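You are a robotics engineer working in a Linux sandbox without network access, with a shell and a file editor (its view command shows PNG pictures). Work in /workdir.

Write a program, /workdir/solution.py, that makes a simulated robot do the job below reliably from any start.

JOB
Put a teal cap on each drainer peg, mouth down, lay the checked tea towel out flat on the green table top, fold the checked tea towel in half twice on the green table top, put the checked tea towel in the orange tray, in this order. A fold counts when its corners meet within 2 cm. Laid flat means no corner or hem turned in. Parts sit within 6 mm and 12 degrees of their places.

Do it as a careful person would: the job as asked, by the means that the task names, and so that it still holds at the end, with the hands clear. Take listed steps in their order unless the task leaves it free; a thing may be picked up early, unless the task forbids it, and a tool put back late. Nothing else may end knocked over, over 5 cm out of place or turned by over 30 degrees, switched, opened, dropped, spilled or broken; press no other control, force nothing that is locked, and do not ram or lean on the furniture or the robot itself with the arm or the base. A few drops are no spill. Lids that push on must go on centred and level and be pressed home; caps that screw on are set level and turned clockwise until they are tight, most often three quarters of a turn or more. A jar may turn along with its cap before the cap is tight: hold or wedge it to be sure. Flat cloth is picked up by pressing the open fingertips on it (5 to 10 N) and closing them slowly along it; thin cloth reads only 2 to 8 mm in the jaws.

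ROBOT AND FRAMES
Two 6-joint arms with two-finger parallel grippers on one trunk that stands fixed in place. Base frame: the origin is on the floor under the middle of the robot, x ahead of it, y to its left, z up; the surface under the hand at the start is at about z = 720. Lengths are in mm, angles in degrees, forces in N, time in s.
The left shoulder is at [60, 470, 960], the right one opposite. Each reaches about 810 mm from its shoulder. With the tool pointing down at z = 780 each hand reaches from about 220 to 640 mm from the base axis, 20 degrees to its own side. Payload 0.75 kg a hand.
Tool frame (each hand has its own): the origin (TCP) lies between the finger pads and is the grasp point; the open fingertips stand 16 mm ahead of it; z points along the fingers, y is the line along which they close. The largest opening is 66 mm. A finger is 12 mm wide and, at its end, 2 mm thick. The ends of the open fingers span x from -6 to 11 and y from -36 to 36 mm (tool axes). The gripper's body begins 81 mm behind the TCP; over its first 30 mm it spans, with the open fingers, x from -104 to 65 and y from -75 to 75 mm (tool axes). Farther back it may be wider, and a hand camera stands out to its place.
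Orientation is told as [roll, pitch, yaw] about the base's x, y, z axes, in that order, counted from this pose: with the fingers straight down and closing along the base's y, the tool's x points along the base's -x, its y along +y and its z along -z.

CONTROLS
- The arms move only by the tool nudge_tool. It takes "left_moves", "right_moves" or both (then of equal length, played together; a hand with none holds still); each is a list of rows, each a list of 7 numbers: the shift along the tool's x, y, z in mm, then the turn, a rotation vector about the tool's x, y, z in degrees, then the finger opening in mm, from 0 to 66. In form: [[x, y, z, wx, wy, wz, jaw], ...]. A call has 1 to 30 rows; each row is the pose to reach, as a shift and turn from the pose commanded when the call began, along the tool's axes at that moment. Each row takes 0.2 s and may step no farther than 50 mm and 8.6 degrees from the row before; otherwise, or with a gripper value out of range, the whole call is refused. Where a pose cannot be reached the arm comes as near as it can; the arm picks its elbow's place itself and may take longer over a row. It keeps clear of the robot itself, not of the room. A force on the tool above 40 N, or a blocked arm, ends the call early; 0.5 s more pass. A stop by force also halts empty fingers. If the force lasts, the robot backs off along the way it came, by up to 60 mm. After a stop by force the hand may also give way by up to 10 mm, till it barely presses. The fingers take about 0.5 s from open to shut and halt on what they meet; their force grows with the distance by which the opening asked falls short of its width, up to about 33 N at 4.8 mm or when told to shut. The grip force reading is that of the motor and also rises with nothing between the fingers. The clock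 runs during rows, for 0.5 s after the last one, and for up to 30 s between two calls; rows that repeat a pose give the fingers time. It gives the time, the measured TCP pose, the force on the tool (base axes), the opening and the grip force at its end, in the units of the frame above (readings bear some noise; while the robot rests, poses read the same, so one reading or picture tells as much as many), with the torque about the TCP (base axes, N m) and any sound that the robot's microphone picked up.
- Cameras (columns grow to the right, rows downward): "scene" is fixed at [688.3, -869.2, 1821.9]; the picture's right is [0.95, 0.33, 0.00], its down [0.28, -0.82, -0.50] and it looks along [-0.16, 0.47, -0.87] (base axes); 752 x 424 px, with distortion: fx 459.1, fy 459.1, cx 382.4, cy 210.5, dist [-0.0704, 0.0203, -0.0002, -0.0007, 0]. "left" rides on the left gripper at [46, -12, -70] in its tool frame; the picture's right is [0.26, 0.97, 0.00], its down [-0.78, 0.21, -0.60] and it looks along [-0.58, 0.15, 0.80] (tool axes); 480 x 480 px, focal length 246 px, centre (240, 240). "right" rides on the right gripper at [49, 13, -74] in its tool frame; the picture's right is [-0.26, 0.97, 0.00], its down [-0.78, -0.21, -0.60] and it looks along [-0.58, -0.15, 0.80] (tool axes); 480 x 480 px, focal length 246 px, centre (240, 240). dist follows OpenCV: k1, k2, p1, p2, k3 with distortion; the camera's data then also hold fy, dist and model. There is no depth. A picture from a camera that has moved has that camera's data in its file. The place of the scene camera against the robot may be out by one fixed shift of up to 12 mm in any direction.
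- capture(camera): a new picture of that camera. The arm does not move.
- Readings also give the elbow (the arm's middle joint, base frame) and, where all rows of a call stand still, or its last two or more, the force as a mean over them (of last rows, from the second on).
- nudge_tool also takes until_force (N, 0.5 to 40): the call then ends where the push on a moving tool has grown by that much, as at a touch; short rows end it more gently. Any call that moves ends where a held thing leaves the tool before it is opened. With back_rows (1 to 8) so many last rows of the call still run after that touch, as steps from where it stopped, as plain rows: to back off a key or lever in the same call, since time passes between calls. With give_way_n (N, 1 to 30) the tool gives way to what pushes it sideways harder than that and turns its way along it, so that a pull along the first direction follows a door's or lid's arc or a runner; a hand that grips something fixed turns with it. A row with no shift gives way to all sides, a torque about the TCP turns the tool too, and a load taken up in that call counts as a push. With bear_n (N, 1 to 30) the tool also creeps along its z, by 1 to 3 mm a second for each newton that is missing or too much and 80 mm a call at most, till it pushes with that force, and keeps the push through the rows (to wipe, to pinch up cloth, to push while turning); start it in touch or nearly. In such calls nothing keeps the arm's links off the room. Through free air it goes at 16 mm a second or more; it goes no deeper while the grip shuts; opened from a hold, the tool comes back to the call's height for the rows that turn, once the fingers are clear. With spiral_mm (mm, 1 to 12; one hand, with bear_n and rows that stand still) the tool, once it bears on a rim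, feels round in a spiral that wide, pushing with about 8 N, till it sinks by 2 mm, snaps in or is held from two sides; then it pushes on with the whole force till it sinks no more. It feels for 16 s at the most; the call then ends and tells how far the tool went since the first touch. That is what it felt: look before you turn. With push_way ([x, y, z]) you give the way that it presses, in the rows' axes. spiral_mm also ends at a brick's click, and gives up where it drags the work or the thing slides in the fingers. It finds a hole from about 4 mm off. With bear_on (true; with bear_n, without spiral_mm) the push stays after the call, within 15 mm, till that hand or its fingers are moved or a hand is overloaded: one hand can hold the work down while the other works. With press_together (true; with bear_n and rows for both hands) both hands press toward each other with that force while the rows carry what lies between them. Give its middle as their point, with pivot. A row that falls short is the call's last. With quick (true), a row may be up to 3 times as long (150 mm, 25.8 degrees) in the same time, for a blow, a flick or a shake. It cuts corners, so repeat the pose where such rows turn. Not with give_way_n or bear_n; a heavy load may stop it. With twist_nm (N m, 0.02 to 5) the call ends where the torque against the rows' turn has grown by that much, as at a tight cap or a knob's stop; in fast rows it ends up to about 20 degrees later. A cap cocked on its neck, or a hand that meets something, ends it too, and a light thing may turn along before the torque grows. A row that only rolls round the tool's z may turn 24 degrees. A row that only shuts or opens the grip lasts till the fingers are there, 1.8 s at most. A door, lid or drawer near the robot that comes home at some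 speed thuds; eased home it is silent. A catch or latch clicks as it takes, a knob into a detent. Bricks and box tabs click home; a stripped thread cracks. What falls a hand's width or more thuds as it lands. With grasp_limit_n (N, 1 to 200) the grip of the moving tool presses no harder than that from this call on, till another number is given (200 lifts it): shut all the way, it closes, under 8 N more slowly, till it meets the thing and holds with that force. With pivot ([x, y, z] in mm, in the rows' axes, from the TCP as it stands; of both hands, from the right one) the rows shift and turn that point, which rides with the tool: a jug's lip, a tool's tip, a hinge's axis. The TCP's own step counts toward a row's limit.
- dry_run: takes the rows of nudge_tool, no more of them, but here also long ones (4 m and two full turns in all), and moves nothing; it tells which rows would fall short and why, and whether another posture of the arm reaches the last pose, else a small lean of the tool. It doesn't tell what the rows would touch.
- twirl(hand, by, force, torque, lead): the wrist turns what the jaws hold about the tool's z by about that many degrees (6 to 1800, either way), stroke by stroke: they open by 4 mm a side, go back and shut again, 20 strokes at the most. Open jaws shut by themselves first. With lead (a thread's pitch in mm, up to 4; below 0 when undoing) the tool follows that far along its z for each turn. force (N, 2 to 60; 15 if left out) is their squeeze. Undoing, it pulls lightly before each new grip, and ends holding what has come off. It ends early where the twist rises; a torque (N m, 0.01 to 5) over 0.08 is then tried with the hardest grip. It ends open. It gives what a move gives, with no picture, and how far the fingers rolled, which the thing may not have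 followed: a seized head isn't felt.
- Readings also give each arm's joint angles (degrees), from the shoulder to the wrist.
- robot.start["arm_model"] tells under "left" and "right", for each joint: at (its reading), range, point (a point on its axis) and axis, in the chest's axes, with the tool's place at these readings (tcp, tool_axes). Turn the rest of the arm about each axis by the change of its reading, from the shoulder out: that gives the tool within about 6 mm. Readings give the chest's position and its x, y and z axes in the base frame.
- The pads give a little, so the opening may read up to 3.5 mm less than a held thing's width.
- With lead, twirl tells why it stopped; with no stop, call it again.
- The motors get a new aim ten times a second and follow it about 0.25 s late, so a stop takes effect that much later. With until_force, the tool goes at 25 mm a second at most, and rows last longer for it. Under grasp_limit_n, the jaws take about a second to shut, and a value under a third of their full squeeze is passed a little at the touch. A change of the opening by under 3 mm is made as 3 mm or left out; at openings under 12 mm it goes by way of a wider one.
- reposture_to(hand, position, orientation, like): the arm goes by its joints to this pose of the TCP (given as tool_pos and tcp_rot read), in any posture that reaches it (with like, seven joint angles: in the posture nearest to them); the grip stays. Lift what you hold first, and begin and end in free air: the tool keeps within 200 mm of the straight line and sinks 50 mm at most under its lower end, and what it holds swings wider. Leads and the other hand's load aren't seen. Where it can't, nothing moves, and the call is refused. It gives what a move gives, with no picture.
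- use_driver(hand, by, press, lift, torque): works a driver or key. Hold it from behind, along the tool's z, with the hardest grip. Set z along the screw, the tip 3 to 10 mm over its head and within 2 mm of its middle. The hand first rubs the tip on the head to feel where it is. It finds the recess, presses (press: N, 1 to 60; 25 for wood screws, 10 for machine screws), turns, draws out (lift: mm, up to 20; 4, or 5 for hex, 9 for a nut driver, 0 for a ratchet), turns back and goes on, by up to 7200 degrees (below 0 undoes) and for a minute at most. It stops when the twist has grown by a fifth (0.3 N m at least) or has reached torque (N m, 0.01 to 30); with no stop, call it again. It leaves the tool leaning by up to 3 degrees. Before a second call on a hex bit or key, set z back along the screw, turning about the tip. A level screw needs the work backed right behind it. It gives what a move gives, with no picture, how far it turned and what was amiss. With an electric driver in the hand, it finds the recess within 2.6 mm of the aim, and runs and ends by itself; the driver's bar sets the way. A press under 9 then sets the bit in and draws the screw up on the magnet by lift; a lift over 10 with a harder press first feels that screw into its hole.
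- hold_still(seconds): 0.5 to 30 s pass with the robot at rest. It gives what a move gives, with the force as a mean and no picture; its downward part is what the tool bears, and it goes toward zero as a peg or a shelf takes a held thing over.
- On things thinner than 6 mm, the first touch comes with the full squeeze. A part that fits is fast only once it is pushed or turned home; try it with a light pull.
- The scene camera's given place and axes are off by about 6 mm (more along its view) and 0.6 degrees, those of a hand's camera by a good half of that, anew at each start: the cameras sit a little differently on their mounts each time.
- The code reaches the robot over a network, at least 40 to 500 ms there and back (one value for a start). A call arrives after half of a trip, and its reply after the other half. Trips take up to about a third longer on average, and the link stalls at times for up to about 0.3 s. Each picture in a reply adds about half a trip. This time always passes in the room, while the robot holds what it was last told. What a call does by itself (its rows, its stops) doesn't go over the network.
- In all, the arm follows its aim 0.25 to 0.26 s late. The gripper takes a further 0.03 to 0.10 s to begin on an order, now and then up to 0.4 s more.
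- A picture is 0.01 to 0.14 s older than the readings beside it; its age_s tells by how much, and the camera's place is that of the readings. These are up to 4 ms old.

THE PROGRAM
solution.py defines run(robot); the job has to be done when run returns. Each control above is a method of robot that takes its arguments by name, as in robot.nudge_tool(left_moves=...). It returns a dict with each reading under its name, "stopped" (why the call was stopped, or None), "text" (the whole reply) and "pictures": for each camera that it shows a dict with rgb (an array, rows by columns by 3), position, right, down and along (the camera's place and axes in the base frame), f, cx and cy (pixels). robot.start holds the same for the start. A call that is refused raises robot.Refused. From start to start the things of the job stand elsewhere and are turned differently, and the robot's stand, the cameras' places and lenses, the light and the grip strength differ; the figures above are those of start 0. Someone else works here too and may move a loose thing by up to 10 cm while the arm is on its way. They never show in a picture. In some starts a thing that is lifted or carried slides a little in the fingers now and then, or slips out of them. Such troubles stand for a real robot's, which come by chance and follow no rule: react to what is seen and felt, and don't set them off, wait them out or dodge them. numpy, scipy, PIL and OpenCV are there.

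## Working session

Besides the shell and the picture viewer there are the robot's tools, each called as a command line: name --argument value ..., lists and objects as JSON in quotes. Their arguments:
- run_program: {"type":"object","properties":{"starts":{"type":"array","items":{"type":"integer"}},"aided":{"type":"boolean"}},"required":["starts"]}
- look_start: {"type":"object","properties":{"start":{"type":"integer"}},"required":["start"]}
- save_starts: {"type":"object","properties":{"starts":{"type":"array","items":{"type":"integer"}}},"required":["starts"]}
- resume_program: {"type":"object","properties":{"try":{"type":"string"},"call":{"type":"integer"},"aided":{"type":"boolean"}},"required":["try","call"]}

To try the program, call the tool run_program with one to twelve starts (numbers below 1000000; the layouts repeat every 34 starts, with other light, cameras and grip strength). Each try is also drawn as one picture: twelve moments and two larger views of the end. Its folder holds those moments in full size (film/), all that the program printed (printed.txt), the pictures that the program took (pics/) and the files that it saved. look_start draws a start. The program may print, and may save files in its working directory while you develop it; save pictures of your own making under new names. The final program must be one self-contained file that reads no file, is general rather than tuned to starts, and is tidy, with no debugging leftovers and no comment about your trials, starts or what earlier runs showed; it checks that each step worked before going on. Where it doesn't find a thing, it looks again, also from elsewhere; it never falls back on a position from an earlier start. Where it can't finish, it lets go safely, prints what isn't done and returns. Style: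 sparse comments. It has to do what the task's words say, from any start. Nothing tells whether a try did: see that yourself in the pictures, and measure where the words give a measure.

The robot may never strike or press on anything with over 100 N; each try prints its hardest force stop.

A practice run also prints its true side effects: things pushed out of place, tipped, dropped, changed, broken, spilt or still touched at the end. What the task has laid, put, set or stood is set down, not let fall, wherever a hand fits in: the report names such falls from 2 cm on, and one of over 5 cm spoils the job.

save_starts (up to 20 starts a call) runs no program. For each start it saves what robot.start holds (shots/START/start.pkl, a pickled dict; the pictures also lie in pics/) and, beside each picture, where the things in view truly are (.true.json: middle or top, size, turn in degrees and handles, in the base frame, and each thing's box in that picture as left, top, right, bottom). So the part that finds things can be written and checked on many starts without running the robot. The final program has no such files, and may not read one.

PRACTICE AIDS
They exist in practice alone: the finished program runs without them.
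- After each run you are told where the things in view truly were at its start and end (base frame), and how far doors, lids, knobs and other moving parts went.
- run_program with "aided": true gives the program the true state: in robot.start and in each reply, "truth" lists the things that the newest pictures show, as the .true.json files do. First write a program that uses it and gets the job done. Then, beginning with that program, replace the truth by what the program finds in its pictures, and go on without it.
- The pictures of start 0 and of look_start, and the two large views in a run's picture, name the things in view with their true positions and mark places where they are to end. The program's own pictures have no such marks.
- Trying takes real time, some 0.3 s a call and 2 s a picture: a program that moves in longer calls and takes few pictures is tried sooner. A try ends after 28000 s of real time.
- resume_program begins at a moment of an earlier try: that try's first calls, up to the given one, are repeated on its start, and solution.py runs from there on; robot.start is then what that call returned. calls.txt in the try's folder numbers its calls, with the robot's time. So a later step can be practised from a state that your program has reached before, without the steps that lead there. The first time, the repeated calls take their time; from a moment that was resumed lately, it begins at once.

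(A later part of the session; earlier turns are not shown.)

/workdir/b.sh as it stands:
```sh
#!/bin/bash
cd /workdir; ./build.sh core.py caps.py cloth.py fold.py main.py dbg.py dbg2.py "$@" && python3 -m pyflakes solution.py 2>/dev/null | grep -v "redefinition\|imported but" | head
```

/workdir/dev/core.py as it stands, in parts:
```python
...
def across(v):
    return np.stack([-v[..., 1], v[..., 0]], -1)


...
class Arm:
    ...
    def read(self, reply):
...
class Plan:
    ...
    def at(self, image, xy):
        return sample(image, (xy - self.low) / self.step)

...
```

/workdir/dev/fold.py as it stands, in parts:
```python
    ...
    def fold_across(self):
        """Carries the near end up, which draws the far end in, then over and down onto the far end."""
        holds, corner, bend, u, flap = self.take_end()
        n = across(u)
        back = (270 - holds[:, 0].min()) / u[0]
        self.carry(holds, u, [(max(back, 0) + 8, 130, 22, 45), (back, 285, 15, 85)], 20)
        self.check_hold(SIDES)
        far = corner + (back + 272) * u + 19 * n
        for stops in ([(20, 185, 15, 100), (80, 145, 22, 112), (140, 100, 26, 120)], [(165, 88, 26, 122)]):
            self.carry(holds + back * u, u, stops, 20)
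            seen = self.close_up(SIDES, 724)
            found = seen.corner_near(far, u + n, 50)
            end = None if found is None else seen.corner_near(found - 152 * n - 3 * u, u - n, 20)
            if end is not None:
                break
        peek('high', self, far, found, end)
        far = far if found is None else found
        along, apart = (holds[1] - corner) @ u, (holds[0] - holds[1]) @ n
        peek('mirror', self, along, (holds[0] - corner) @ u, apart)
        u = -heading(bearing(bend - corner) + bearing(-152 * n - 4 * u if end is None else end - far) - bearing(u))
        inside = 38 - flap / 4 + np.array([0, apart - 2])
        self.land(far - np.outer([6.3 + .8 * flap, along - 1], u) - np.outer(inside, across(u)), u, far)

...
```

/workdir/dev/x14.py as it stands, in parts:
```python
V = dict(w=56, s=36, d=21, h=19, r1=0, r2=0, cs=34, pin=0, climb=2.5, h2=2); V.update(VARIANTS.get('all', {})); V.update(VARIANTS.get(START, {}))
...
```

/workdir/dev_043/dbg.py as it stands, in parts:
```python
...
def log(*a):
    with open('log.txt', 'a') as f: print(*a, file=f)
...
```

View /workdir/v/m.png

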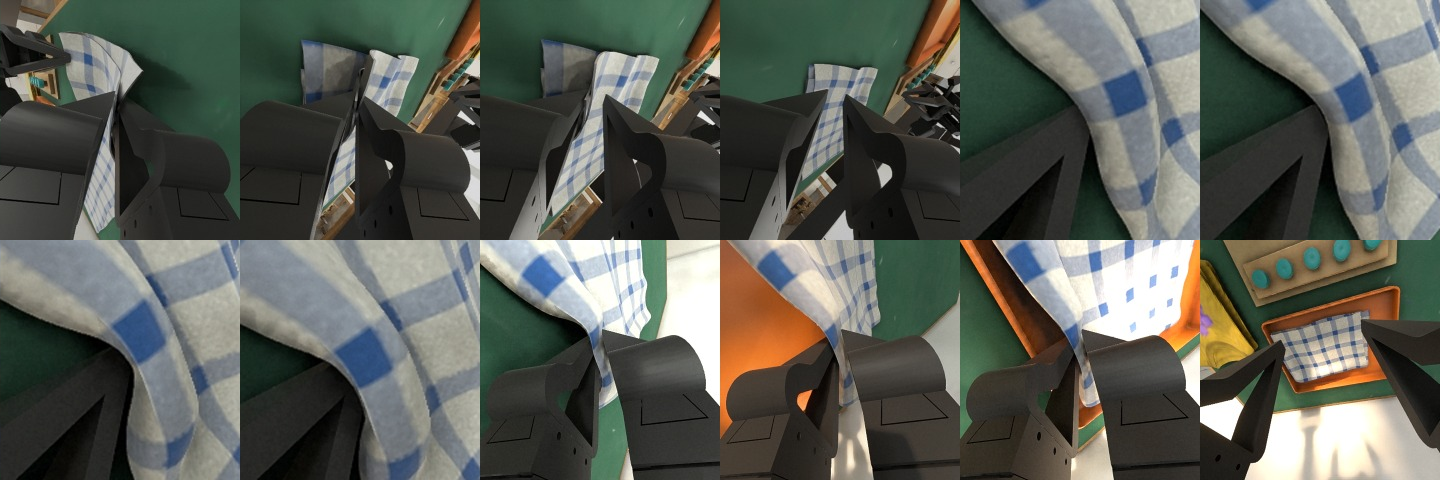

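```bash
cd /workdir; export OMP_NUM_THREADS=1; python3 - <<'E'
s=open('dev/fold.py').read()
s=s.replace("inside = 38 - flap / 4 + np.array([0, apart - 2])","inside = 29.5 + np.array([0, apart - 2])")
s=s.replace("[6.3 + .8 * flap, along - 1]","[14.7 + max(flap, 25) / 2, along - 1]")
open('dev/fold.py','w').write(s)
E
cat dev/x14.py dev/snap2.py dev/state.py; ls dev/states; grep -h "scoop floor" runs/06[38]_start*/log.txt | wc -l
python3 - <<'E'
import glob,re
for run in ('068','073'):
  for d in sorted(glob.glob('/workdir/runs/%s_start*'%run)):
    L=open(d+'/log.txt').read().split('\n')
    i=[k for k,l in enumerate(L) if l.startswith('PACKET')]
    print(run,d[-3:],len(i),L[i[0]][7:16],L[i[0]+1].split('[[')[0][8:],L[i[0]+2].split('miss')[1].split('F')[0],[l.split(']]')[1].split()[0] for l in L if l.startswith('  taken')],[l.split(']]')[0][6:] for l in L if l.startswith('  end')])
E
```

```text
V = dict(w=56, s=36, d=21, h=19, r1=0, r2=0, cs=34, pin=0, climb=2.5, h2=2); V.update(VARIANTS.get('all', {})); V.update(VARIANTS.get(START, {}))
def take_packet(self):
    hand, (spot, way) = self.right, S['args'][:2]
    w, depth = V['w'], V['d']
    if V['pin']:
        pin = {'left': self.left.arm.eased(pose(at_height(spot + V['pin'] * way, CLOTH_Z + 4), 0, 0, -20))}
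        self.hands.follow({'left': [shifted(pin['left'], h * UP) for h in (90, 15)]}, jaws={'left': 0})
        self.hands.press(pin, 4)
    self.hands.move('right', hand.at(spot - 40 * way, 60, way, 45, 0, w), jaw=w)
    hand.feel_table(spot - 11 * way, way, V['s'], 0, w)
    skim = [(d, V['climb'] * (max(d, 0) / depth) ** 2 - .5, V['s']) for d in np.linspace(-8, depth, 8)]
    rise = np.linspace(skim[-1], (depth + V['h'] / 4 - V['r1'], V['h'], V['cs']), 5)[1:]
    def where():
        T = hand.arm.tip(); p = apply(T, [0, hand.arm.width / 2 * -np.sign(T[2, 1]), 0]); return ri([(p[:2] - spot) @ way, p[2] - hand.floor, np.degrees(np.arcsin(-T[2, 2]))])
    W = []
    for part in (skim, rise):
        self.hands.drag({'right': [hand.at(spot + d * way, h, way, s, 0, w) for d, h, s in part]}, {'right': 0})
        W.append(where()); shot('right')
    jaws = np.linspace(w, 0, 7)[1:]; t = np.linspace(0, 1, 7)[1:]
    self.hands.drag({'right': [hand.at(spot + (rise[-1, 0] - V['r2'] * k) * way, V['h'] + V['h2'] * k, way, V['cs'], 0, j) for k, j in zip(t, jaws)]}, {'right': 0}, {'right': jaws})
    self.hands.set_jaws({'right': 0}, free=False, grasp_limit_n=200); hand.arm.jaw = 0
    W.append(where()); log('  where', W)
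    if V['pin']: self.hands.rise(['left'], 90)
    return way
Towel.take_packet = take_packet
old_peek = peek
def peek(tag, who, *a):
    old_peek(tag, who, *a)
    if tag == 'in': raise Dumped
@guarded
def run(robot):
    self, S['args'] = resumed(robot, '/workdir/dev/states/%d_scoop.pkl' % START)
    try: self.draw_into_tray()
    except Dumped: pass
    print(VARIANTS.get('all'), VARIANTS.get(START), [l.strip().replace(', ', ',') for l in open('log.txt') if l.startswith(('  where', '  taken', '  rim', '  in'))])
# snap2.py TRY : replays a try offline and dumps the state before the packet's scoop
import sys, os, pickle
t = sys.argv[1]
os.makedirs('/tmp/snap/' + t, exist_ok=True); os.chdir('/tmp/snap/' + t)
G = {'__name__': 'sol'}
exec(compile(open('/workdir/runs/%s/solution.py' % t).read() + open('/workdir/dev/state.py').read(), 'solution.py', 'exec'), G)
class Fake:
    Refused = ValueError
    old = G['load_rec']('/workdir/runs/%s/rec.pkl' % t); start = old[0][2]
old, oldp = G['Spatula'].scoop, G['Towel'].take_packet
box = []
def tp(self): box.append(self); return oldp(self)
def scoop(self, *a):
    if not box: return old(self, *a)
    G['Pk'](open('/workdir/dev/states/%s_scoop.pkl' % t.split('start')[1], 'wb')).dump((box[0], a, G['S'], G['SPY'][0].board, G['SPY'][0].truth)); print('DUMPED', t, G['SPY'][0].n); raise G['Dumped']
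G['Spatula'].scoop = scoop; G['Towel'].take_packet = tp
try: G['run'](Fake())
except G['Dumped']: pass

class Pk(pickle.Pickler):
    def persistent_id(s, o):
        if isinstance(o, type) and globals().get(o.__name__) is o and o.__name__ in ('Arm', 'Hands', 'Rig', 'Towel', 'Spatula', 'View', 'Plan', 'Caps'): return o.__name__
        if isinstance(o, Spy): return 'SPY'
class Up(pickle.Unpickler):
    def persistent_load(s, n): return SPY[0] if n == 'SPY' else globals()[n]
class Dumped(BaseException): pass
def dump_at(cls, name, path):
    def g(self, *a):
        Pk(open(path, 'wb')).dump((self, a, S, SPY[0].board, SPY[0].truth)); print('DUMPED', START, name, SPY[0].n); raise Dumped
    setattr(cls, name, g)
def resumed(robot, path):
    s = Spy.__new__(Spy); s.r = robot; s.start = robot.start; s.Refused = robot.Refused; s.n = 0; s.t = 0; s.old = []; s.jump = None
    s.rec = open('rec.pkl', 'wb'); SPY.append(s)
    self, a, S_, s.board, s.truth = Up(open(path, 'rb')).load(); S.update(S_)
    return self, a
200_land.pkl
203_land.pkl
208_land.pkl
209_land.pkl
219_scoop.pkl
249_scoop.pkl
250_scoop.pkl
258_scoop.pkl
259_scoop.pkl
102
068 260 1 [0, -1] 6 floor 1.1 miss [2.5, -0.9, 0.5] F [-8, -8, 5]   [0.8, -3.4, -10.8]  ['2.1'] ['[[-10, 2, 10], [-11, -3, 8], [-15, 4, 5']
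068 261 1 [-1, -2]  floor 0.6 miss [1.1, -0.4, 0.8] F [-8, -8, 5]   [-1.5, -3.2, -10.6]  ['3.9'] ['[[-7, -1, 10], [-7, -6, 8], [-9, 0, 5']
068 262 1 [-2, -6]  floor -0.9 miss [5.1, -3.3, -1.6] F [-7, -8, 6]   [-2.0, -2.9, -12.8]  ['2.6'] ['[[-13, 0, 9], [-23, -1, 8], [-17, 3, 5']
068 263 1 [-1, -3]  floor 2.8 miss [2.7, -0.5, -0.8] F [-8, -7, 5]   [0.1, -2.4, -11.9]  ['2.4'] ['[[-11, 6, 10], [-14, 4, 8], [-14, 4, 5']
068 264 1 [-1, -4]  floor -0.2 miss [1.8, -0.4, 1.4] F [-6, -6, 5]   [-1.8, -2.2, -8.7]  ['2.1'] ['[[-15, 12, 10], [-12, 3, 8], [-16, 3, 5']
068 265 1 [-1, -1]  floor 0.6 miss [-1.1, 0.7, 1.8] F [-7, -7, 5]   [-3.4, -2.3, -9.2]  ['2.8'] ['[[-12, 4, 10], [-13, -2, 8], [-15, 1, 5']
068 266 1 [0, 0] 69 floor 3.4 miss [1.3, -1.0, 0.3] F [-7, -7, 4]   [0.2, -1.4, -5.8]  ['3.7'] ['[[1, 11, 8], [-8, 11, 6], [-17, 1, 5']
068 267 1 [-1, -2]  floor -3.2 miss [0.5, -1.0, 1.1] F [-8, -7, 4]   [-2.0, -2.7, -9.6]  ['3.5'] ['[[-9, 3, 9], [-12, -2, 8], [-15, 1, 5']
068 268 1 [-1, -4]  floor 0.4 miss [0.4, 0.5, 1.4] F [-8, -8, 5]   [-1.4, -2.3, -8.9]  ['10.0'] ['[[3, 9, 8], [0, 5, 6], [-15, 2, 5']
068 269 1 [1, 2] 68 floor 2.5 miss [0.8, 0.1, 1.6] F [-7, -7, 6]   [-1.3, -2.8, -8.6]  ['3.6'] ['[[-9, 5, 9], [-9, 1, 8], [-9, -1, 5']
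068 270 1 [1, 2] 68 floor 1.2 miss [3.4, -1.6, 1.0] F [-8, -7, 5]   [-0.9, -3.1, -11.6]  ['4.4'] ['[[-13, 10, 10], [-12, 3, 8], [-12, 1, 5']
068 271 1 [-1, -1]  floor 0.5 miss [1.7, -0.9, 0.9] F [-7, -6, 5]   [-1.9, -3.5, -11.4]  ['3.2'] ['[[-9, 6, 10], [-9, 0, 8], [-10, 1, 5']
073 272 2 [-1, -2]  floor 1.2 miss [2.3, -0.4, 1.3] F [-7, -7, 5]   [-0.9, -1.8, -8.7]  ['3.8'] ['[[-8, 4, 10], [-12, -1, 8], [-15, 3, 5']
073 273 1 [-1, -1]  floor 0.5 miss [0.7, -0.4, -0.3] F [-7, -6, 5]   [-1.1, -1.3, -8.7]  ['2.5'] ['[[-9, -1, 10], [-11, -5, 8], [-12, 0, 5']
073 274 2 [1, 2] 68 floor 0.7 miss [2.3, -0.9, 2.0] F [-7, -8, 5]   [-1.2, -3.0, -8.2]  ['3.3'] ['[[-22, 3, 10], [-29, 3, 8], [-18, 3, 5']
073 275 1 [1, 2] 69 floor 2.5 miss [1.2, 1.3, 0.4] F [-7, -6, 5]   [-1.0, -2.3, -10.5]  ['3.0'] ['[[-10, 3, 10], [-9, -4, 8], [-12, 1, 5']
073 276 2 [-1, -2]  floor 1.6 miss [-0.8, -1.3, -0.9] F [-6, -7, 5]   [-1.3, -2.7, -10.0]  ['3.6'] ['[[-9, 5, 10], [-12, 0, 8], [-14, 1, 5']
073 277 1 [0, 0] 71 floor 0.0 miss [0.5, 0.2, 0.5] F [-8, -7, 5]   [-2.7, -2.3, -10.4]  ['3.1'] ['[[-10, 6, 10], [-10, 1, 8], [-12, 2, 5']
073 278 1 [0, 0] 69 floor 1.7 miss [-0.5, 0.7, 0.1] F [-7, -8, 5]   [-3.9, -3.0, -10.9]  ['9.0'] ['[[1, -1, 8], [-3, -6, 7], [-17, 1, 5']
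073 279 1 [2, 5] 68 floor 2.0 miss [-1.2, -0.1, -0.6] F [-8, -8, 4]   [-2.7, -1.6, -10.6]  ['3.8'] ['[[-9, 3, 9], [-14, 1, 8], [-13, 0, 5']
073 280 1 [0, 1] 70 floor 0.9 miss [-1.5, -1.9, -1.4] F [-7, -8, 5]   [-1.6, -2.8, -10.0]  ['3.1'] ['[[-12, 5, 10], [-13, 0, 8], [-13, 3, 5']
073 281 1 [3, 8] 66 floor 1.3 miss [1.3, -0.0, 1.3] F [-8, -8, 6]   [-0.6, -1.3, -9.6]  ['3.0'] ['[[-6, -2, 10], [-11, -8, 8], [-11, 1, 5']
073 282 1 [0, 0] 72 floor 0.8 miss [1.7, -0.2, 1.0] F [-7, -8, 4]   [-1.5, -3.0, -10.0]  ['3.9'] ['[[1, 4, 8], [-2, 0, 7], [-17, 2, 5']
073 283 1 [-1, -2]  floor 1.1 miss [1.5, -1.0, 2.0] F [-7, -5, 4]   [-0.9, -2.6, -9.2]  ['3.0'] ['[[-9, 5, 10], [-10, 1, 8], [-12, 2, 5']
```

```bash
cd /workdir; export OMP_NUM_THREADS=1; for s in 272 276; do grep -A9 -m1 "^PACKET" runs/073_start$s/log.txt | cut -c1-170; done; python3 dev/snap2.py 073_start274; python3 - <<'E'
import os,sys
G={}
os.makedirs('/tmp/fake_start274',exist_ok=True); os.chdir('/tmp/fake_start274')
exec(compile(open('/workdir/solution.py').read(),'s','exec'),G)
for s in (272,276):
    R=G['load_rec']('/workdir/runs/073_start%d/rec.pkl'%s)
    print(s,[(i,r[2].get('right_width')) for i,r in enumerate(R) if i>250 and r[1].get('grasp_limit_n')==200])
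E
```

```text
PACKET [-1, -2] 69 [[1, -4, 3], [-12, -1, 4], [-13, -1, 1]]
  scoop floor 1.2 miss [2.3, -0.4, 1.3] F [-7, -7, 5] [[1, -4, 3], [-13, -2, 4], [-13, 0, 1]]
  scoop floor 1.2 miss [-0.9, -1.8, -8.7] F [7, 6, -8] [[1, -4, 3], [-12, -1, 4], [-13, -1, 1]]
297 inspect at [483, 227, 2] [[1, 6, -1], [-2, -7, 2], [5, 6, 1], [-4, -6, -1]] open 0.27 top 26 max 15
PACKET [1, 2] 69 [[1, -4, 3], [-13, -2, 4], [-13, 0, 1]]
  scoop floor 1.2 miss [5.7, -4.5, 1.0] F [-7, -7, 6] [[1, -4, 3], [-13, -2, 4], [-13, 0, 1]]
  scoop floor 1.2 miss [-2.1, -2.6, -12.0] F [7, 7, -9] [[1, -4, 3], [-13, -2, 4], [-13, 0, 1]]
  taken [[0, -4, 3], [-13, -2, 4], [-13, -1, 1]] 3.8 [-131, 631]
  rim [[-5, 1, 5], [-13, 0, 4], [-13, 1, 1]] 3.8 [-66, 239]
  in [[-8, 4, 10], [-12, -1, 8], [-15, 2, 5]] 3.8 [-76, 93]
PACKET [-1, -2] 68 [[0, 0, 5], [-11, 0, 4], [-12, -1, 1]]
  scoop floor 1.6 miss [-0.8, -1.3, -0.9] F [-6, -7, 5] [[0, 0, 5], [-11, 0, 4], [-12, -1, 1]]
  scoop floor 1.6 miss [-1.3, -2.7, -10.0] F [2, 2, -6] [[0, 0, 5], [-10, -1, 4], [-12, -1, 1]]
314 inspect at [479, 230, 3] [[2, 5, -1], [-2, -5, 1], [2, 5, 2], [-2, -6, -2]] open 0.26 top 28 max 12
PACKET [0, 1] 68 [[0, 0, 5], [-11, 0, 4], [-12, -1, 1]]
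  scoop floor 1.2 miss [1.9, -0.3, 1.2] F [-7, -8, 6] [[0, 0, 5], [-11, 0, 4], [-12, -1, 1]]
  scoop floor 1.2 miss [-2.3, -1.5, -11.2] F [7, 6, -9] [[0, 0, 5], [-11, 0, 4], [-12, -1, 1]]
  taken [[-1, 0, 5], [-11, 0, 4], [-12, -1, 1]] 3.6 [-84, 582]
  rim [[-6, 1, 5], [-11, -1, 4], [-13, -1, 1]] 3.6 [-75, 238]
  in [[-9, 5, 10], [-12, 0, 8], [-14, 1, 5]] 3.6 [-76, 89]
DUMPED 073_start274 309
272 [(291, 1.9), (311, 3.8)]
276 [(308, 1.9), (329, 3.6)]
```

```bash
cd /workdir; export OMP_NUM_THREADS=1; echo "{'all': dict(w=66, s=28, cs=28, d=20, r1=1.75, climb=0)}" > dev/variants.txt; ./b.sh x11.py state.py x14.py; sed -n 1,200p dev/core.py | grep -n "class Rig" ; grep -n "def refine" -A42 dev/core.py; grep -n "def look" -A16 dev/core.py
```

```text
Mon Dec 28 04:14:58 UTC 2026
747:    def refine(self, view):
748-        """Takes one more view into the fit, since the arms' errors differ with their posture."""
749-        for reach in (8, 4):
750-            self.adjust([view], [self.match_finely(view, reach)], reach / 2)
751-        self.prior = self.adjust([view], [self.match_finely(view, 3)], 1.)
752-
753-    def calibrate(self):
754-        """Fits everything to the views gathered so far; gives the usual miss of their edges in pixels."""
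755-        spread = np.r_[(self.ARM_SPREAD + self.MOUNT_SPREAD) * 2, self.SCENE_SPREAD, 1e4, 1e4, 1., 1e4, 1e4, 1e3]
756-        self.prior = 0 * spread, np.diag(spread ** -2.)
757-        for side in SIDES:
758-            self.fit_fingers(side)
759-        for view in self.views:
760-            self.place(view)
761-        for gate in (55, 40, 25, 12):
762-            self.adjust(self.views, [self.match_roughly(v, gate) for v in self.views], gate / 4, SIDES)
763-        for reach in (5, 3):
764-            matches = [self.match_finely(v, reach) for v in self.views]
765-            fit = self.adjust(self.views, matches, 1., SIDES)
766-        self.prior = fit
767-        for arm in self.hands.arms.values():
768-            arm.goal = arm.tip()
769-        return [np.median(np.abs(self.edge_misses(v, m, self.packed()))) if len(m[0]) > 10 else np.inf
770-                for v, m in zip(self.views, matches)]
552:    def look(self, name, learn=False):
553-        picture = self.robot.capture(camera=name)['pictures'][name]
554-        arm = self.hands.arms.get(name)
555-        view = View(name, picture, arm)
556-        if arm:
557-            view.mount = np.linalg.inv(arm.chain(view.q)[0]) @ view.given
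558-            if arm.mount is None:
559-                arm.mount = view.mount
560-        self.place(view)
561-        for other in self.hands.arms.values():
562-            if other is not arm and self.finger_edges:
563-                view.mask_arm(other)
564-        if learn and arm:
565-            self.refine(view)
566-        return view
567-
568-    def place(self, view):
```

resume_program --try "073_start274" --call 309 --aided true

```text
start 274: the program ran to its end; ended at 500 s after 16 calls; force stops 0; side effects: tea towel is still touched; picture: runs/074_start274/film.png
truly, at the start (base frame, mm): teal bottle cap middle [285.0, -468.0, 734.0], turned -90.0 degrees; teal bottle cap middle [275.0, -409.0, 734.0], turned -40.0 degrees; teal bottle cap middle [285.0, -350.0, 734.0], turned 10.0 degrees; teal bottle cap middle [275.0, -291.0, 734.0], turned 60.0 degrees; teal bottle cap middle [285.0, -232.0, 734.0], turned 110.0 degrees; checked tea towel middle [403.0, 267.0, 720.0], its own corners [[173.0, 186.0, 658.0], [566.0, 47.0, 722.0], [672.0, 346.0, 721.0], [231.0, 474.0, 698.0]], 100% lying open; green table top top [498.0, -150.0, 720.0], turned -90.0 degrees; orange tray top [563.0, -350.0, 724.0], turned 0.0 degrees; draining board middle [328.0, -350.0, 724.0], turned 0.0 degrees; cap drainer middle [370.0, -350.0, 746.0], turned 0.0 degrees; orange tray middle [563.0, -350.0, 735.0], turned 0.0 degrees; folded yellow t-shirt middle [421.0, -638.0, 751.0], turned -89.0 degrees; folded yellow t-shirt middle [419.0, -635.0, 730.0], turned -91.0 degrees
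truly, at the end (base frame, mm): teal bottle cap middle [373.0, -450.0, 759.0], turned -92.0 degrees; teal bottle cap middle [370.0, -400.0, 759.0], turned -41.0 degrees; teal bottle cap middle [370.0, -349.0, 759.0], turned 11.0 degrees; teal bottle cap middle [372.0, -300.0, 759.0], turned 59.0 degrees; teal bottle cap middle [370.0, -250.0, 759.0], turned 110.0 degrees; checked tea towel middle [563.0, -349.0, 729.0], its own corners [[483.0, -232.0, 725.0], [482.0, -251.0, 727.0], [478.0, -248.0, 729.0], [481.0, -250.0, 725.0]], 26% lying open; green table top top [498.0, -150.0, 720.0], turned -90.0 degrees; orange tray top [563.0, -350.0, 724.0], turned 0.0 degrees; orange tray middle [563.0, -350.0, 735.0], turned 0.0 degrees; folded yellow t-shirt middle [421.0, -638.0, 751.0], turned -89.0 degrees; folded yellow t-shirt middle [419.0, -635.0, 730.0], turned -91.0 degrees; cap drainer middle [370.0, -350.0, 746.0], turned 0.0 degrees; draining board middle [328.0, -350.0, 724.0], turned 0.0 degrees; door lever middle [139.0, 772.0, 1021.0], turned to -0.0 degrees (shut 0.0, open 40.0)
truly, parts that move: door lever turns from 0 (shut) to 40 (open) degrees: -0 at the start, -0 to -0 on the way, -0 at the end
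{'w': 66, 's': 28, 'cs': 28, 'd': 20, 'r1': 1.75, 'climb': 0} None ['where [[21,3,28],[20,11,29],[25,22,31]]', 'taken [[2,-4,2],[-14,1,4],[-15,1,1]] 1.9 [-81,562]', 'rim [[-6,1,6],[-15,0,4],[-15,1,1]] 1.9 [-85,254]', 'in [[-16,5,9],[-19,1,7],[-18,2,5]] 1.9 [-83,106]']
```

```bash
cd /workdir; export OMP_NUM_THREADS=1; echo "{'all': dict(w=66, s=28, cs=28, d=20, r1=1.75, climb=2.5)}" > dev/variants.txt; (python3 dev/snap2.py 073_start272 & python3 dev/snap2.py 068_start262; wait; python3 dev/snap2.py 073_start276 & python3 dev/snap2.py 073_start278; wait) 2>&1 | tail
```

```text
DUMPED 073_start272 280
DUMPED 068_start262 307
DUMPED 073_start278 279
DUMPED 073_start276 299
```

resume_program --try "073_start274" --call 309 --aided true

```text
start 274: the program ran to its end; ended at 502 s after 18 calls; force stops 0; side effects: tea towel is still touched; picture: runs/075_start274/film.png
truly, at the start (base frame, mm): teal bottle cap middle [285.0, -468.0, 734.0], turned -90.0 degrees; teal bottle cap middle [275.0, -409.0, 734.0], turned -40.0 degrees; teal bottle cap middle [285.0, -350.0, 734.0], turned 10.0 degrees; teal bottle cap middle [275.0, -291.0, 734.0], turned 60.0 degrees; teal bottle cap middle [285.0, -232.0, 734.0], turned 110.0 degrees; checked tea towel middle [403.0, 267.0, 720.0], its own corners [[173.0, 186.0, 658.0], [566.0, 47.0, 722.0], [672.0, 346.0, 721.0], [231.0, 474.0, 698.0]], 100% lying open; green table top top [498.0, -150.0, 720.0], turned -90.0 degrees; orange tray top [563.0, -350.0, 724.0], turned 0.0 degrees; draining board middle [328.0, -350.0, 724.0], turned 0.0 degrees; cap drainer middle [370.0, -350.0, 746.0], turned 0.0 degrees; orange tray middle [563.0, -350.0, 735.0], turned 0.0 degrees; folded yellow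 t-shirt middle [421.0, -638.0, 751.0], turned -89.0 degrees; folded yellow t-shirt middle [419.0, -635.0, 730.0], turned -91.0 degrees
truly, at the end (base frame, mm): teal bottle cap middle [373.0, -450.0, 759.0], turned -92.0 degrees; teal bottle cap middle [370.0, -400.0, 759.0], turned -41.0 degrees; teal bottle cap middle [370.0, -349.0, 759.0], turned 11.0 degrees; teal bottle cap middle [372.0, -300.0, 759.0], turned 59.0 degrees; teal bottle cap middle [370.0, -250.0, 759.0], turned 110.0 degrees; checked tea towel middle [563.0, -355.0, 729.0], its own corners [[481.0, -238.0, 725.0], [479.0, -264.0, 728.0], [482.0, -250.0, 729.0], [480.0, -254.0, 725.0]], 26% lying open; green table top top [498.0, -150.0, 720.0], turned -90.0 degrees; orange tray top [563.0, -350.0, 724.0], turned 0.0 degrees; orange tray middle [563.0, -350.0, 735.0], turned 0.0 degrees; folded yellow t-shirt middle [421.0, -638.0, 751.0], turned -89.0 degrees; folded yellow t-shirt middle [419.0, -635.0, 730.0], turned -91.0 degrees; cap drainer middle [370.0, -350.0, 746.0], turned 0.0 degrees; draining board middle [328.0, -350.0, 724.0], turned 0.0 degrees; door lever middle [139.0, 772.0, 1021.0], turned to -0.0 degrees (shut 0.0, open 40.0)
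truly, parts that move: door lever turns from 0 (shut) to 40 (open) degrees: -0 at the start, -0 to -0 on the way, -0 at the end
{'w': 66, 's': 28, 'cs': 28, 'd': 20, 'r1': 1.75, 'climb': 2.5} None ['where [[21,5,28],[20,12,28],[23,21,31]]', 'taken [[2,-4,2],[-14,1,4],[-14,1,1]] 3.0 [-81,562]', 'rim [[-3,-4,3],[-19,0,3],[-15,-1,1]] 3.0 [-92,243]', 'in [[-12,-1,9],[-26,2,8],[-16,1,5]] 3.3 [-83,99]']
```

```bash
cd /workdir; export OMP_NUM_THREADS=1; echo "{'all': dict(w=66, s=28, cs=28, d=20, r1=1.75, climb=-2.5)}" > dev/variants.txt
```

```text
(no output)
```

resume_program --try "073_start274" --call 309 --aided true

```text
start 274: the program ran to its end; ended at 502 s after 18 calls; force stops 0; side effects: tea towel is still touched; picture: runs/076_start274/film.png
truly, at the start (base frame, mm): teal bottle cap middle [285.0, -468.0, 734.0], turned -90.0 degrees; teal bottle cap middle [275.0, -409.0, 734.0], turned -40.0 degrees; teal bottle cap middle [285.0, -350.0, 734.0], turned 10.0 degrees; teal bottle cap middle [275.0, -291.0, 734.0], turned 60.0 degrees; teal bottle cap middle [285.0, -232.0, 734.0], turned 110.0 degrees; checked tea towel middle [403.0, 267.0, 720.0], its own corners [[173.0, 186.0, 658.0], [566.0, 47.0, 722.0], [672.0, 346.0, 721.0], [231.0, 474.0, 698.0]], 100% lying open; green table top top [498.0, -150.0, 720.0], turned -90.0 degrees; orange tray top [563.0, -350.0, 724.0], turned 0.0 degrees; draining board middle [328.0, -350.0, 724.0], turned 0.0 degrees; cap drainer middle [370.0, -350.0, 746.0], turned 0.0 degrees; orange tray middle [563.0, -350.0, 735.0], turned 0.0 degrees; folded yellow t-shirt middle [421.0, -638.0, 751.0], turned -89.0 degrees; folded yellow t-shirt middle [419.0, -635.0, 730.0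], turned -91.0 degrees
truly, at the end (base frame, mm): teal bottle cap middle [373.0, -450.0, 759.0], turned -92.0 degrees; teal bottle cap middle [370.0, -400.0, 759.0], turned -41.0 degrees; teal bottle cap middle [370.0, -349.0, 759.0], turned 11.0 degrees; teal bottle cap middle [372.0, -300.0, 759.0], turned 59.0 degrees; teal bottle cap middle [370.0, -250.0, 759.0], turned 110.0 degrees; checked tea towel middle [562.0, -355.0, 730.0], its own corners [[482.0, -237.0, 725.0], [480.0, -264.0, 728.0], [483.0, -249.0, 728.0], [481.0, -253.0, 725.0]], 26% lying open; green table top top [498.0, -150.0, 720.0], turned -90.0 degrees; orange tray top [563.0, -350.0, 724.0], turned 0.0 degrees; orange tray middle [563.0, -350.0, 735.0], turned 0.0 degrees; folded yellow t-shirt middle [421.0, -638.0, 751.0], turned -89.0 degrees; folded yellow t-shirt middle [419.0, -635.0, 730.0], turned -91.0 degrees; cap drainer middle [370.0, -350.0, 746.0], turned 0.0 degrees; draining board middle [328.0, -350.0, 724.0], turned 0.0 degrees; door lever middle [139.0, 772.0, 1021.0], turned to -0.0 degrees (shut 0.0, open 40.0)
truly, parts that move: door lever turns from 0 (shut) to 40 (open) degrees: -0 at the start, -0 to -0 on the way, -0 at the end
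{'w': 66, 's': 28, 'cs': 28, 'd': 20, 'r1': 1.75, 'climb': -2.5} None ['where [[21,3,28],[20,12,29],[23,21,31]]', 'taken [[2,-4,2],[-13,1,4],[-15,1,1]] 3.0 [-81,563]', 'rim [[-5,-4,3],[-21,1,3],[-15,0,1]] 3.0 [-89,246]', 'in [[-12,-1,8],[-27,2,8],[-16,1,5]] 3.3 [-82,100]']
```

```bash
cd /workdir; python3 - <<'E'
import cv2,numpy as np,glob
rows=[]
for r in ('074','075','076'):
    im=cv2.imread(glob.glob('/workdir/runs/%s_start274/strip.*'%r)[0]); rows.append(im[:,:1200])
cv2.imwrite('/workdir/v/m.png',np.vstack(rows))
E
```

```text
(no output)
```

View /workdir/v/m.png

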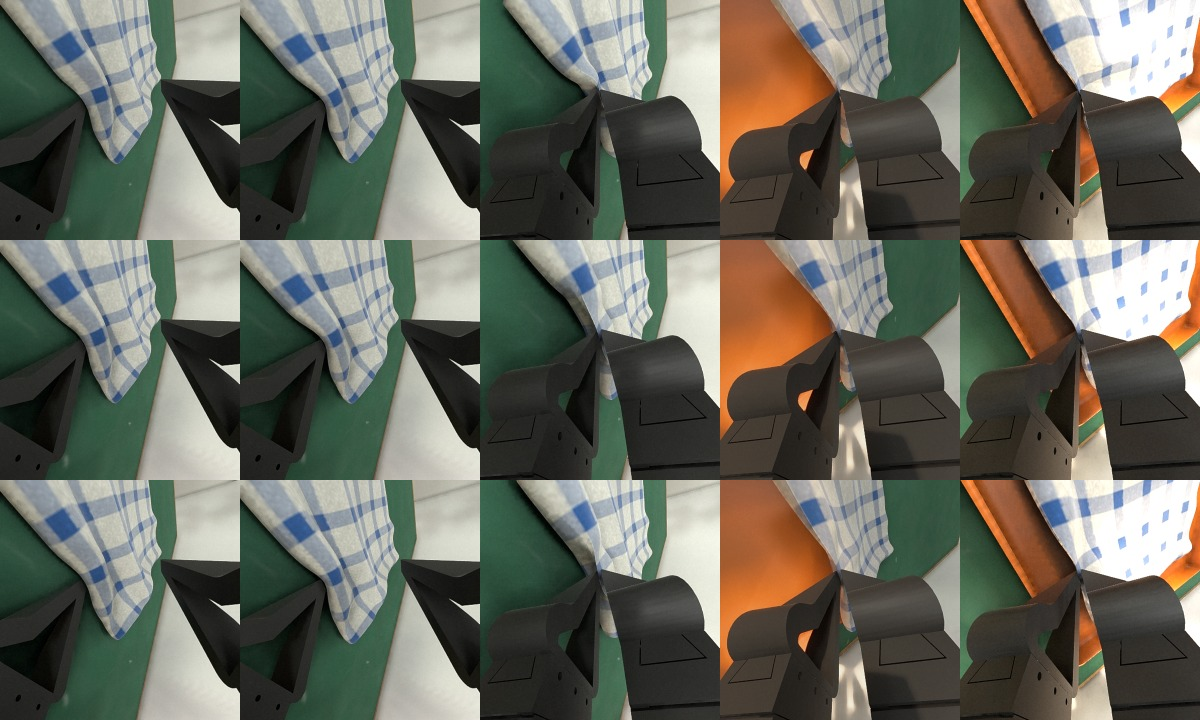

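```bash
cd /workdir; export OMP_NUM_THREADS=1; python3 - <<'E'
s=open('dev/x14.py').read()
s=s.replace("h2=2)","h2=2, saw=0, n=8, per=6)")
s=s.replace("""V['s']) for d in np.linspace(-8, depth, 8)]""","""V['s'], V['saw'] * np.sin(2 * np.pi * (V['n'] - 1 - i) / V['per'])) for i, d in enumerate(np.linspace(-8 if not V['saw'] else -3, depth, V['n']))]""")
s=s.replace("V['h'], V['cs']), 5)","V['h'], V['cs'], 0), 5)")
s=s.replace("[hand.at(spot + d * way, h, way, s, 0, w) for d, h, s in part]","[hand.at(spot + d * way + c * across(way), h, way, s, 0, w) for d, h, s, c in part]")
open('dev/x14.py','w').write(s)
E
echo "{'all': dict(w=66, s=28, cs=28, d=20, r1=1.75, climb=1, saw=11, n=25, per=8)}" > dev/variants.txt; ./b.sh x11.py state.py x14.py; grep -n "def drag" -A32 dev/core.py
```

```text
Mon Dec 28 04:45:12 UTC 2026
335:    def drag(self, paths, forces, jaws=None):
336-        """Runs the hands through one pose a row, each pressing down with its force; False if they were stopped."""
337-        aims = {s: [q + self[s].strain(q, -forces[s] * UP) for q in self[s].aims(self[s].joint_path(path + path[-1:]))]
338-                for s, path in paths.items()}
339-        for i in range(0, len(next(iter(aims.values()))), 30):
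340-            widths = {s: [*w, w[-1]][i:i + 30] for s, w in (jaws or {}).items()}
341-            if self.send({s: a[i:i + 30] for s, a in aims.items()}, widths, free=False)['stopped']:
342-                return False
343-        return True
344-
345-    def rise(self, sides, by):
346-        self.follow({s: [shifted(self[s].tip(), by * UP)] for s in sides}, 15)
347-
348-    def park(self, *sides):
349-        self.follow({s: [self[s].parked] for s in sides}, 40, dict.fromkeys(sides, 66))
350-
351-    def set_jaws(self, widths, rows=1, free=True, **options):
352-        aims = {s: [self[s].aim] * (rows + 1) for s in widths}
353-        jaws = {s: [*np.linspace(self[s].jaw, w, rows + 1)[1:], w] for s, w in widths.items()}
354-        return self.send(aims, jaws, free, **options)
355-
356-    def set_down(self):
357-        """Lowers what the hands hold till it touches, and opens them."""
358-        aims = {}
359-        for side, arm in self.arms.items():
360-            if arm.jaw == 0 and arm.width > 1:
361-                T = arm.tip()
362-                room = max(min(T[2, 3], apply(T, BODY)[:, 2].min()) - TABLE_Z - 6, 0)
363-                aims[side] = arm.aims(arm.joint_path([arm.eased(shifted(T, -h * UP)) for h in np.linspace(0, room, 20)]))
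364-        if aims:
365-            self.send(aims, until_force=15)
366-            self.set_jaws({s: min(self[s].width + 20, 66) for s in aims}, 3)
367-
```

resume_program --try "073_start274" --call 309 --aided true

```text
start 274: the program ran to its end; ended at 505 s after 18 calls; force stops 0; side effects: tea towel is still touched; picture: runs/077_start274/film.png
truly, at the start (base frame, mm): teal bottle cap middle [285.0, -468.0, 734.0], turned -90.0 degrees; teal bottle cap middle [275.0, -409.0, 734.0], turned -40.0 degrees; teal bottle cap middle [285.0, -350.0, 734.0], turned 10.0 degrees; teal bottle cap middle [275.0, -291.0, 734.0], turned 60.0 degrees; teal bottle cap middle [285.0, -232.0, 734.0], turned 110.0 degrees; checked tea towel middle [403.0, 267.0, 720.0], its own corners [[173.0, 186.0, 658.0], [566.0, 47.0, 722.0], [672.0, 346.0, 721.0], [231.0, 474.0, 698.0]], 100% lying open; green table top top [498.0, -150.0, 720.0], turned -90.0 degrees; orange tray top [563.0, -350.0, 724.0], turned 0.0 degrees; draining board middle [328.0, -350.0, 724.0], turned 0.0 degrees; cap drainer middle [370.0, -350.0, 746.0], turned 0.0 degrees; orange tray middle [563.0, -350.0, 735.0], turned 0.0 degrees; folded yellow t-shirt middle [421.0, -638.0, 751.0], turned -89.0 degrees; folded yellow t-shirt middle [419.0, -635.0, 730.0], turned -91.0 degrees
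truly, at the end (base frame, mm): teal bottle cap middle [373.0, -450.0, 759.0], turned -92.0 degrees; teal bottle cap middle [370.0, -400.0, 759.0], turned -41.0 degrees; teal bottle cap middle [370.0, -349.0, 759.0], turned 11.0 degrees; teal bottle cap middle [372.0, -300.0, 759.0], turned 59.0 degrees; teal bottle cap middle [370.0, -250.0, 759.0], turned 110.0 degrees; checked tea towel middle [567.0, -359.0, 730.0], its own corners [[501.0, -231.0, 725.0], [496.0, -258.0, 728.0], [498.0, -247.0, 730.0], [497.0, -248.0, 725.0]], 27% lying open; green table top top [498.0, -150.0, 720.0], turned -90.0 degrees; orange tray top [563.0, -350.0, 724.0], turned 0.0 degrees; orange tray middle [563.0, -350.0, 735.0], turned 0.0 degrees; folded yellow t-shirt middle [421.0, -638.0, 751.0], turned -89.0 degrees; folded yellow t-shirt middle [419.0, -635.0, 730.0], turned -91.0 degrees; cap drainer middle [370.0, -350.0, 746.0], turned 0.0 degrees; draining board middle [328.0, -350.0, 724.0], turned 0.0 degrees; door lever middle [139.0, 772.0, 1021.0], turned to -0.0 degrees (shut 0.0, open 40.0)
truly, parts that move: door lever turns from 0 (shut) to 40 (open) degrees: -0 at the start, -0 to -0 on the way, -0 at the end
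{'w': 66, 's': 28, 'cs': 28, 'd': 20, 'r1': 1.75, 'climb': 1, 'saw': 11, 'n': 25, 'per': 8} None ['where [[18,5,28],[22,16,28],[23,22,31]]', 'taken [[2,-5,2],[-14,1,4],[-14,1,1]] 3.3 [-81,562]', 'rim [[-9,-1,5],[-22,4,3],[-15,3,1]] 3.3 [-70,254]', 'in [[-16,3,10],[-27,5,8],[-17,4,5]] 3.3 [-66,105]']
```

```bash
cd /workdir; cat > /tmp/rows.py <<'E'
import cv2,numpy as np,glob,sys
rows=[]
for r in sys.argv[1:]:
    im=cv2.imread(glob.glob('/workdir/runs/%s_start*/strip.*'%r)[0]); rows.append(im[:,:1200])
cv2.imwrite('/workdir/v/m.png',np.vstack(rows))
E
python3 /tmp/rows.py 075 077
```

```text
(no output)
```

View /workdir/v/m.png

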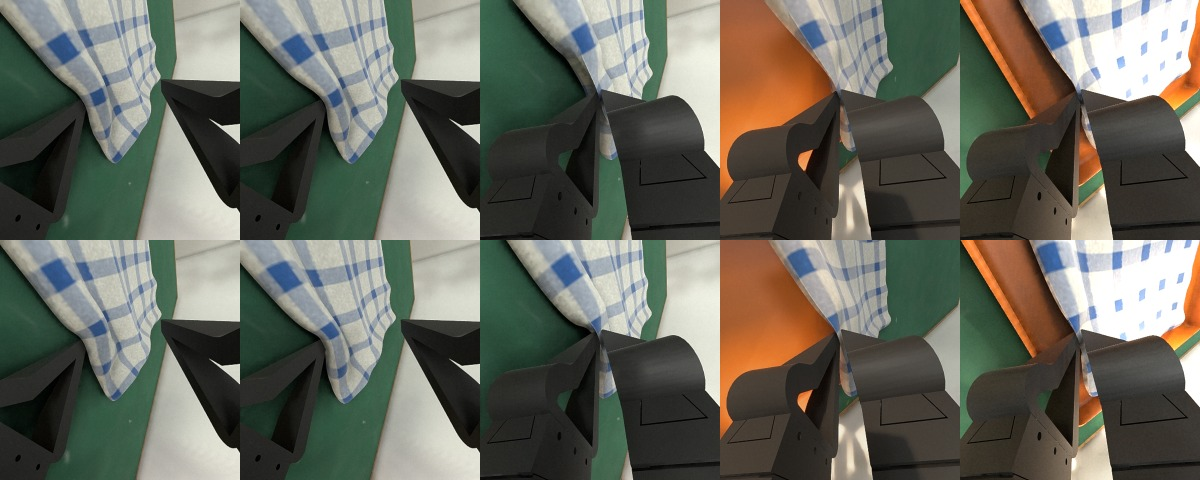

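```bash
cd /workdir; echo "{'all': dict(w=66, s=28, cs=24, d=20, h=31, r1=6, climb=2, h2=0)}" > dev/variants.txt
```

```text
(no output)
```

resume_program --try "073_start274" --call 309 --aided true

```text
start 274: the program ran to its end; ended at 492 s after 14 calls; force stops 0; side effects: none; picture: runs/078_start274/film.png
truly, at the start (base frame, mm): teal bottle cap middle [285.0, -468.0, 734.0], turned -90.0 degrees; teal bottle cap middle [275.0, -409.0, 734.0], turned -40.0 degrees; teal bottle cap middle [285.0, -350.0, 734.0], turned 10.0 degrees; teal bottle cap middle [275.0, -291.0, 734.0], turned 60.0 degrees; teal bottle cap middle [285.0, -232.0, 734.0], turned 110.0 degrees; checked tea towel middle [403.0, 267.0, 720.0], its own corners [[173.0, 186.0, 658.0], [566.0, 47.0, 722.0], [672.0, 346.0, 721.0], [231.0, 474.0, 698.0]], 100% lying open; green table top top [498.0, -150.0, 720.0], turned -90.0 degrees; orange tray top [563.0, -350.0, 724.0], turned 0.0 degrees; draining board middle [328.0, -350.0, 724.0], turned 0.0 degrees; cap drainer middle [370.0, -350.0, 746.0], turned 0.0 degrees; orange tray middle [563.0, -350.0, 735.0], turned 0.0 degrees; folded yellow t-shirt middle [421.0, -638.0, 751.0], turned -89.0 degrees; folded yellow t-shirt middle [419.0, -635.0, 730.0], turned -91.0 degrees
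truly, at the end (base frame, mm): teal bottle cap middle [373.0, -450.0, 759.0], turned -92.0 degrees; teal bottle cap middle [370.0, -400.0, 759.0], turned -41.0 degrees; teal bottle cap middle [370.0, -349.0, 759.0], turned 11.0 degrees; teal bottle cap middle [372.0, -300.0, 759.0], turned 59.0 degrees; teal bottle cap middle [370.0, -250.0, 759.0], turned 110.0 degrees; checked tea towel middle [514.0, 84.0, 726.0], its own corners [[485.0, 218.0, 721.0], [479.0, 205.0, 724.0], [489.0, 218.0, 722.0], [479.0, 205.0, 721.0]], 26% lying open; green table top top [498.0, -150.0, 720.0], turned -90.0 degrees; orange tray top [563.0, -350.0, 724.0], turned 0.0 degrees; orange tray middle [563.0, -350.0, 735.0], turned 0.0 degrees; cap drainer middle [370.0, -350.0, 746.0], turned 0.0 degrees; draining board middle [328.0, -350.0, 724.0], turned 0.0 degrees; door lever middle [139.0, 772.0, 1021.0], turned to -0.0 degrees (shut 0.0, open 40.0)
truly, parts that move: door lever turns from 0 (shut) to 40 (open) degrees: -0 at the start, -0 to -0 on the way, -0 at the end
```

```bash
cd /workdir; echo "{'all': dict(w=66, s=28, cs=28, d=27, h=19, r1=10, climb=2)}" > dev/variants.txt
```

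```text
(no output)
```

resume_program --try "073_start274" --call 309 --aided true

```text
start 274: the program ran to its end; ended at 490 s after 12 calls; force stops 0; side effects: none; picture: runs/079_start274/film.png
truly, at the start (base frame, mm): teal bottle cap middle [285.0, -468.0, 734.0], turned -90.0 degrees; teal bottle cap middle [275.0, -409.0, 734.0], turned -40.0 degrees; teal bottle cap middle [285.0, -350.0, 734.0], turned 10.0 degrees; teal bottle cap middle [275.0, -291.0, 734.0], turned 60.0 degrees; teal bottle cap middle [285.0, -232.0, 734.0], turned 110.0 degrees; checked tea towel middle [403.0, 267.0, 720.0], its own corners [[173.0, 186.0, 658.0], [566.0, 47.0, 722.0], [672.0, 346.0, 721.0], [231.0, 474.0, 698.0]], 100% lying open; green table top top [498.0, -150.0, 720.0], turned -90.0 degrees; orange tray top [563.0, -350.0, 724.0], turned 0.0 degrees; draining board middle [328.0, -350.0, 724.0], turned 0.0 degrees; cap drainer middle [370.0, -350.0, 746.0], turned 0.0 degrees; orange tray middle [563.0, -350.0, 735.0], turned 0.0 degrees; folded yellow t-shirt middle [421.0, -638.0, 751.0], turned -89.0 degrees; folded yellow t-shirt middle [419.0, -635.0, 730.0], turned -91.0 degrees
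truly, at the end (base frame, mm): teal bottle cap middle [373.0, -450.0, 759.0], turned -92.0 degrees; teal bottle cap middle [370.0, -400.0, 759.0], turned -41.0 degrees; teal bottle cap middle [370.0, -349.0, 759.0], turned 11.0 degrees; teal bottle cap middle [372.0, -300.0, 759.0], turned 59.0 degrees; teal bottle cap middle [370.0, -250.0, 759.0], turned 110.0 degrees; checked tea towel middle [516.0, 87.0, 726.0], its own corners [[484.0, 219.0, 721.0], [478.0, 206.0, 724.0], [489.0, 219.0, 722.0], [478.0, 205.0, 721.0]], 26% lying open; green table top top [498.0, -150.0, 720.0], turned -90.0 degrees; orange tray top [563.0, -350.0, 724.0], turned 0.0 degrees; orange tray middle [563.0, -350.0, 735.0], turned 0.0 degrees; cap drainer middle [370.0, -350.0, 746.0], turned 0.0 degrees; draining board middle [328.0, -350.0, 724.0], turned 0.0 degrees; door lever middle [139.0, 772.0, 1021.0], turned to -0.0 degrees (shut 0.0, open 40.0)
truly, parts that move: door lever turns from 0 (shut) to 40 (open) degrees: -0 at the start, -0 to -0 on the way, -0 at the end
```

```bash
cd /workdir; python3 /tmp/rows.py 078 079
```

```text
(no output)
```

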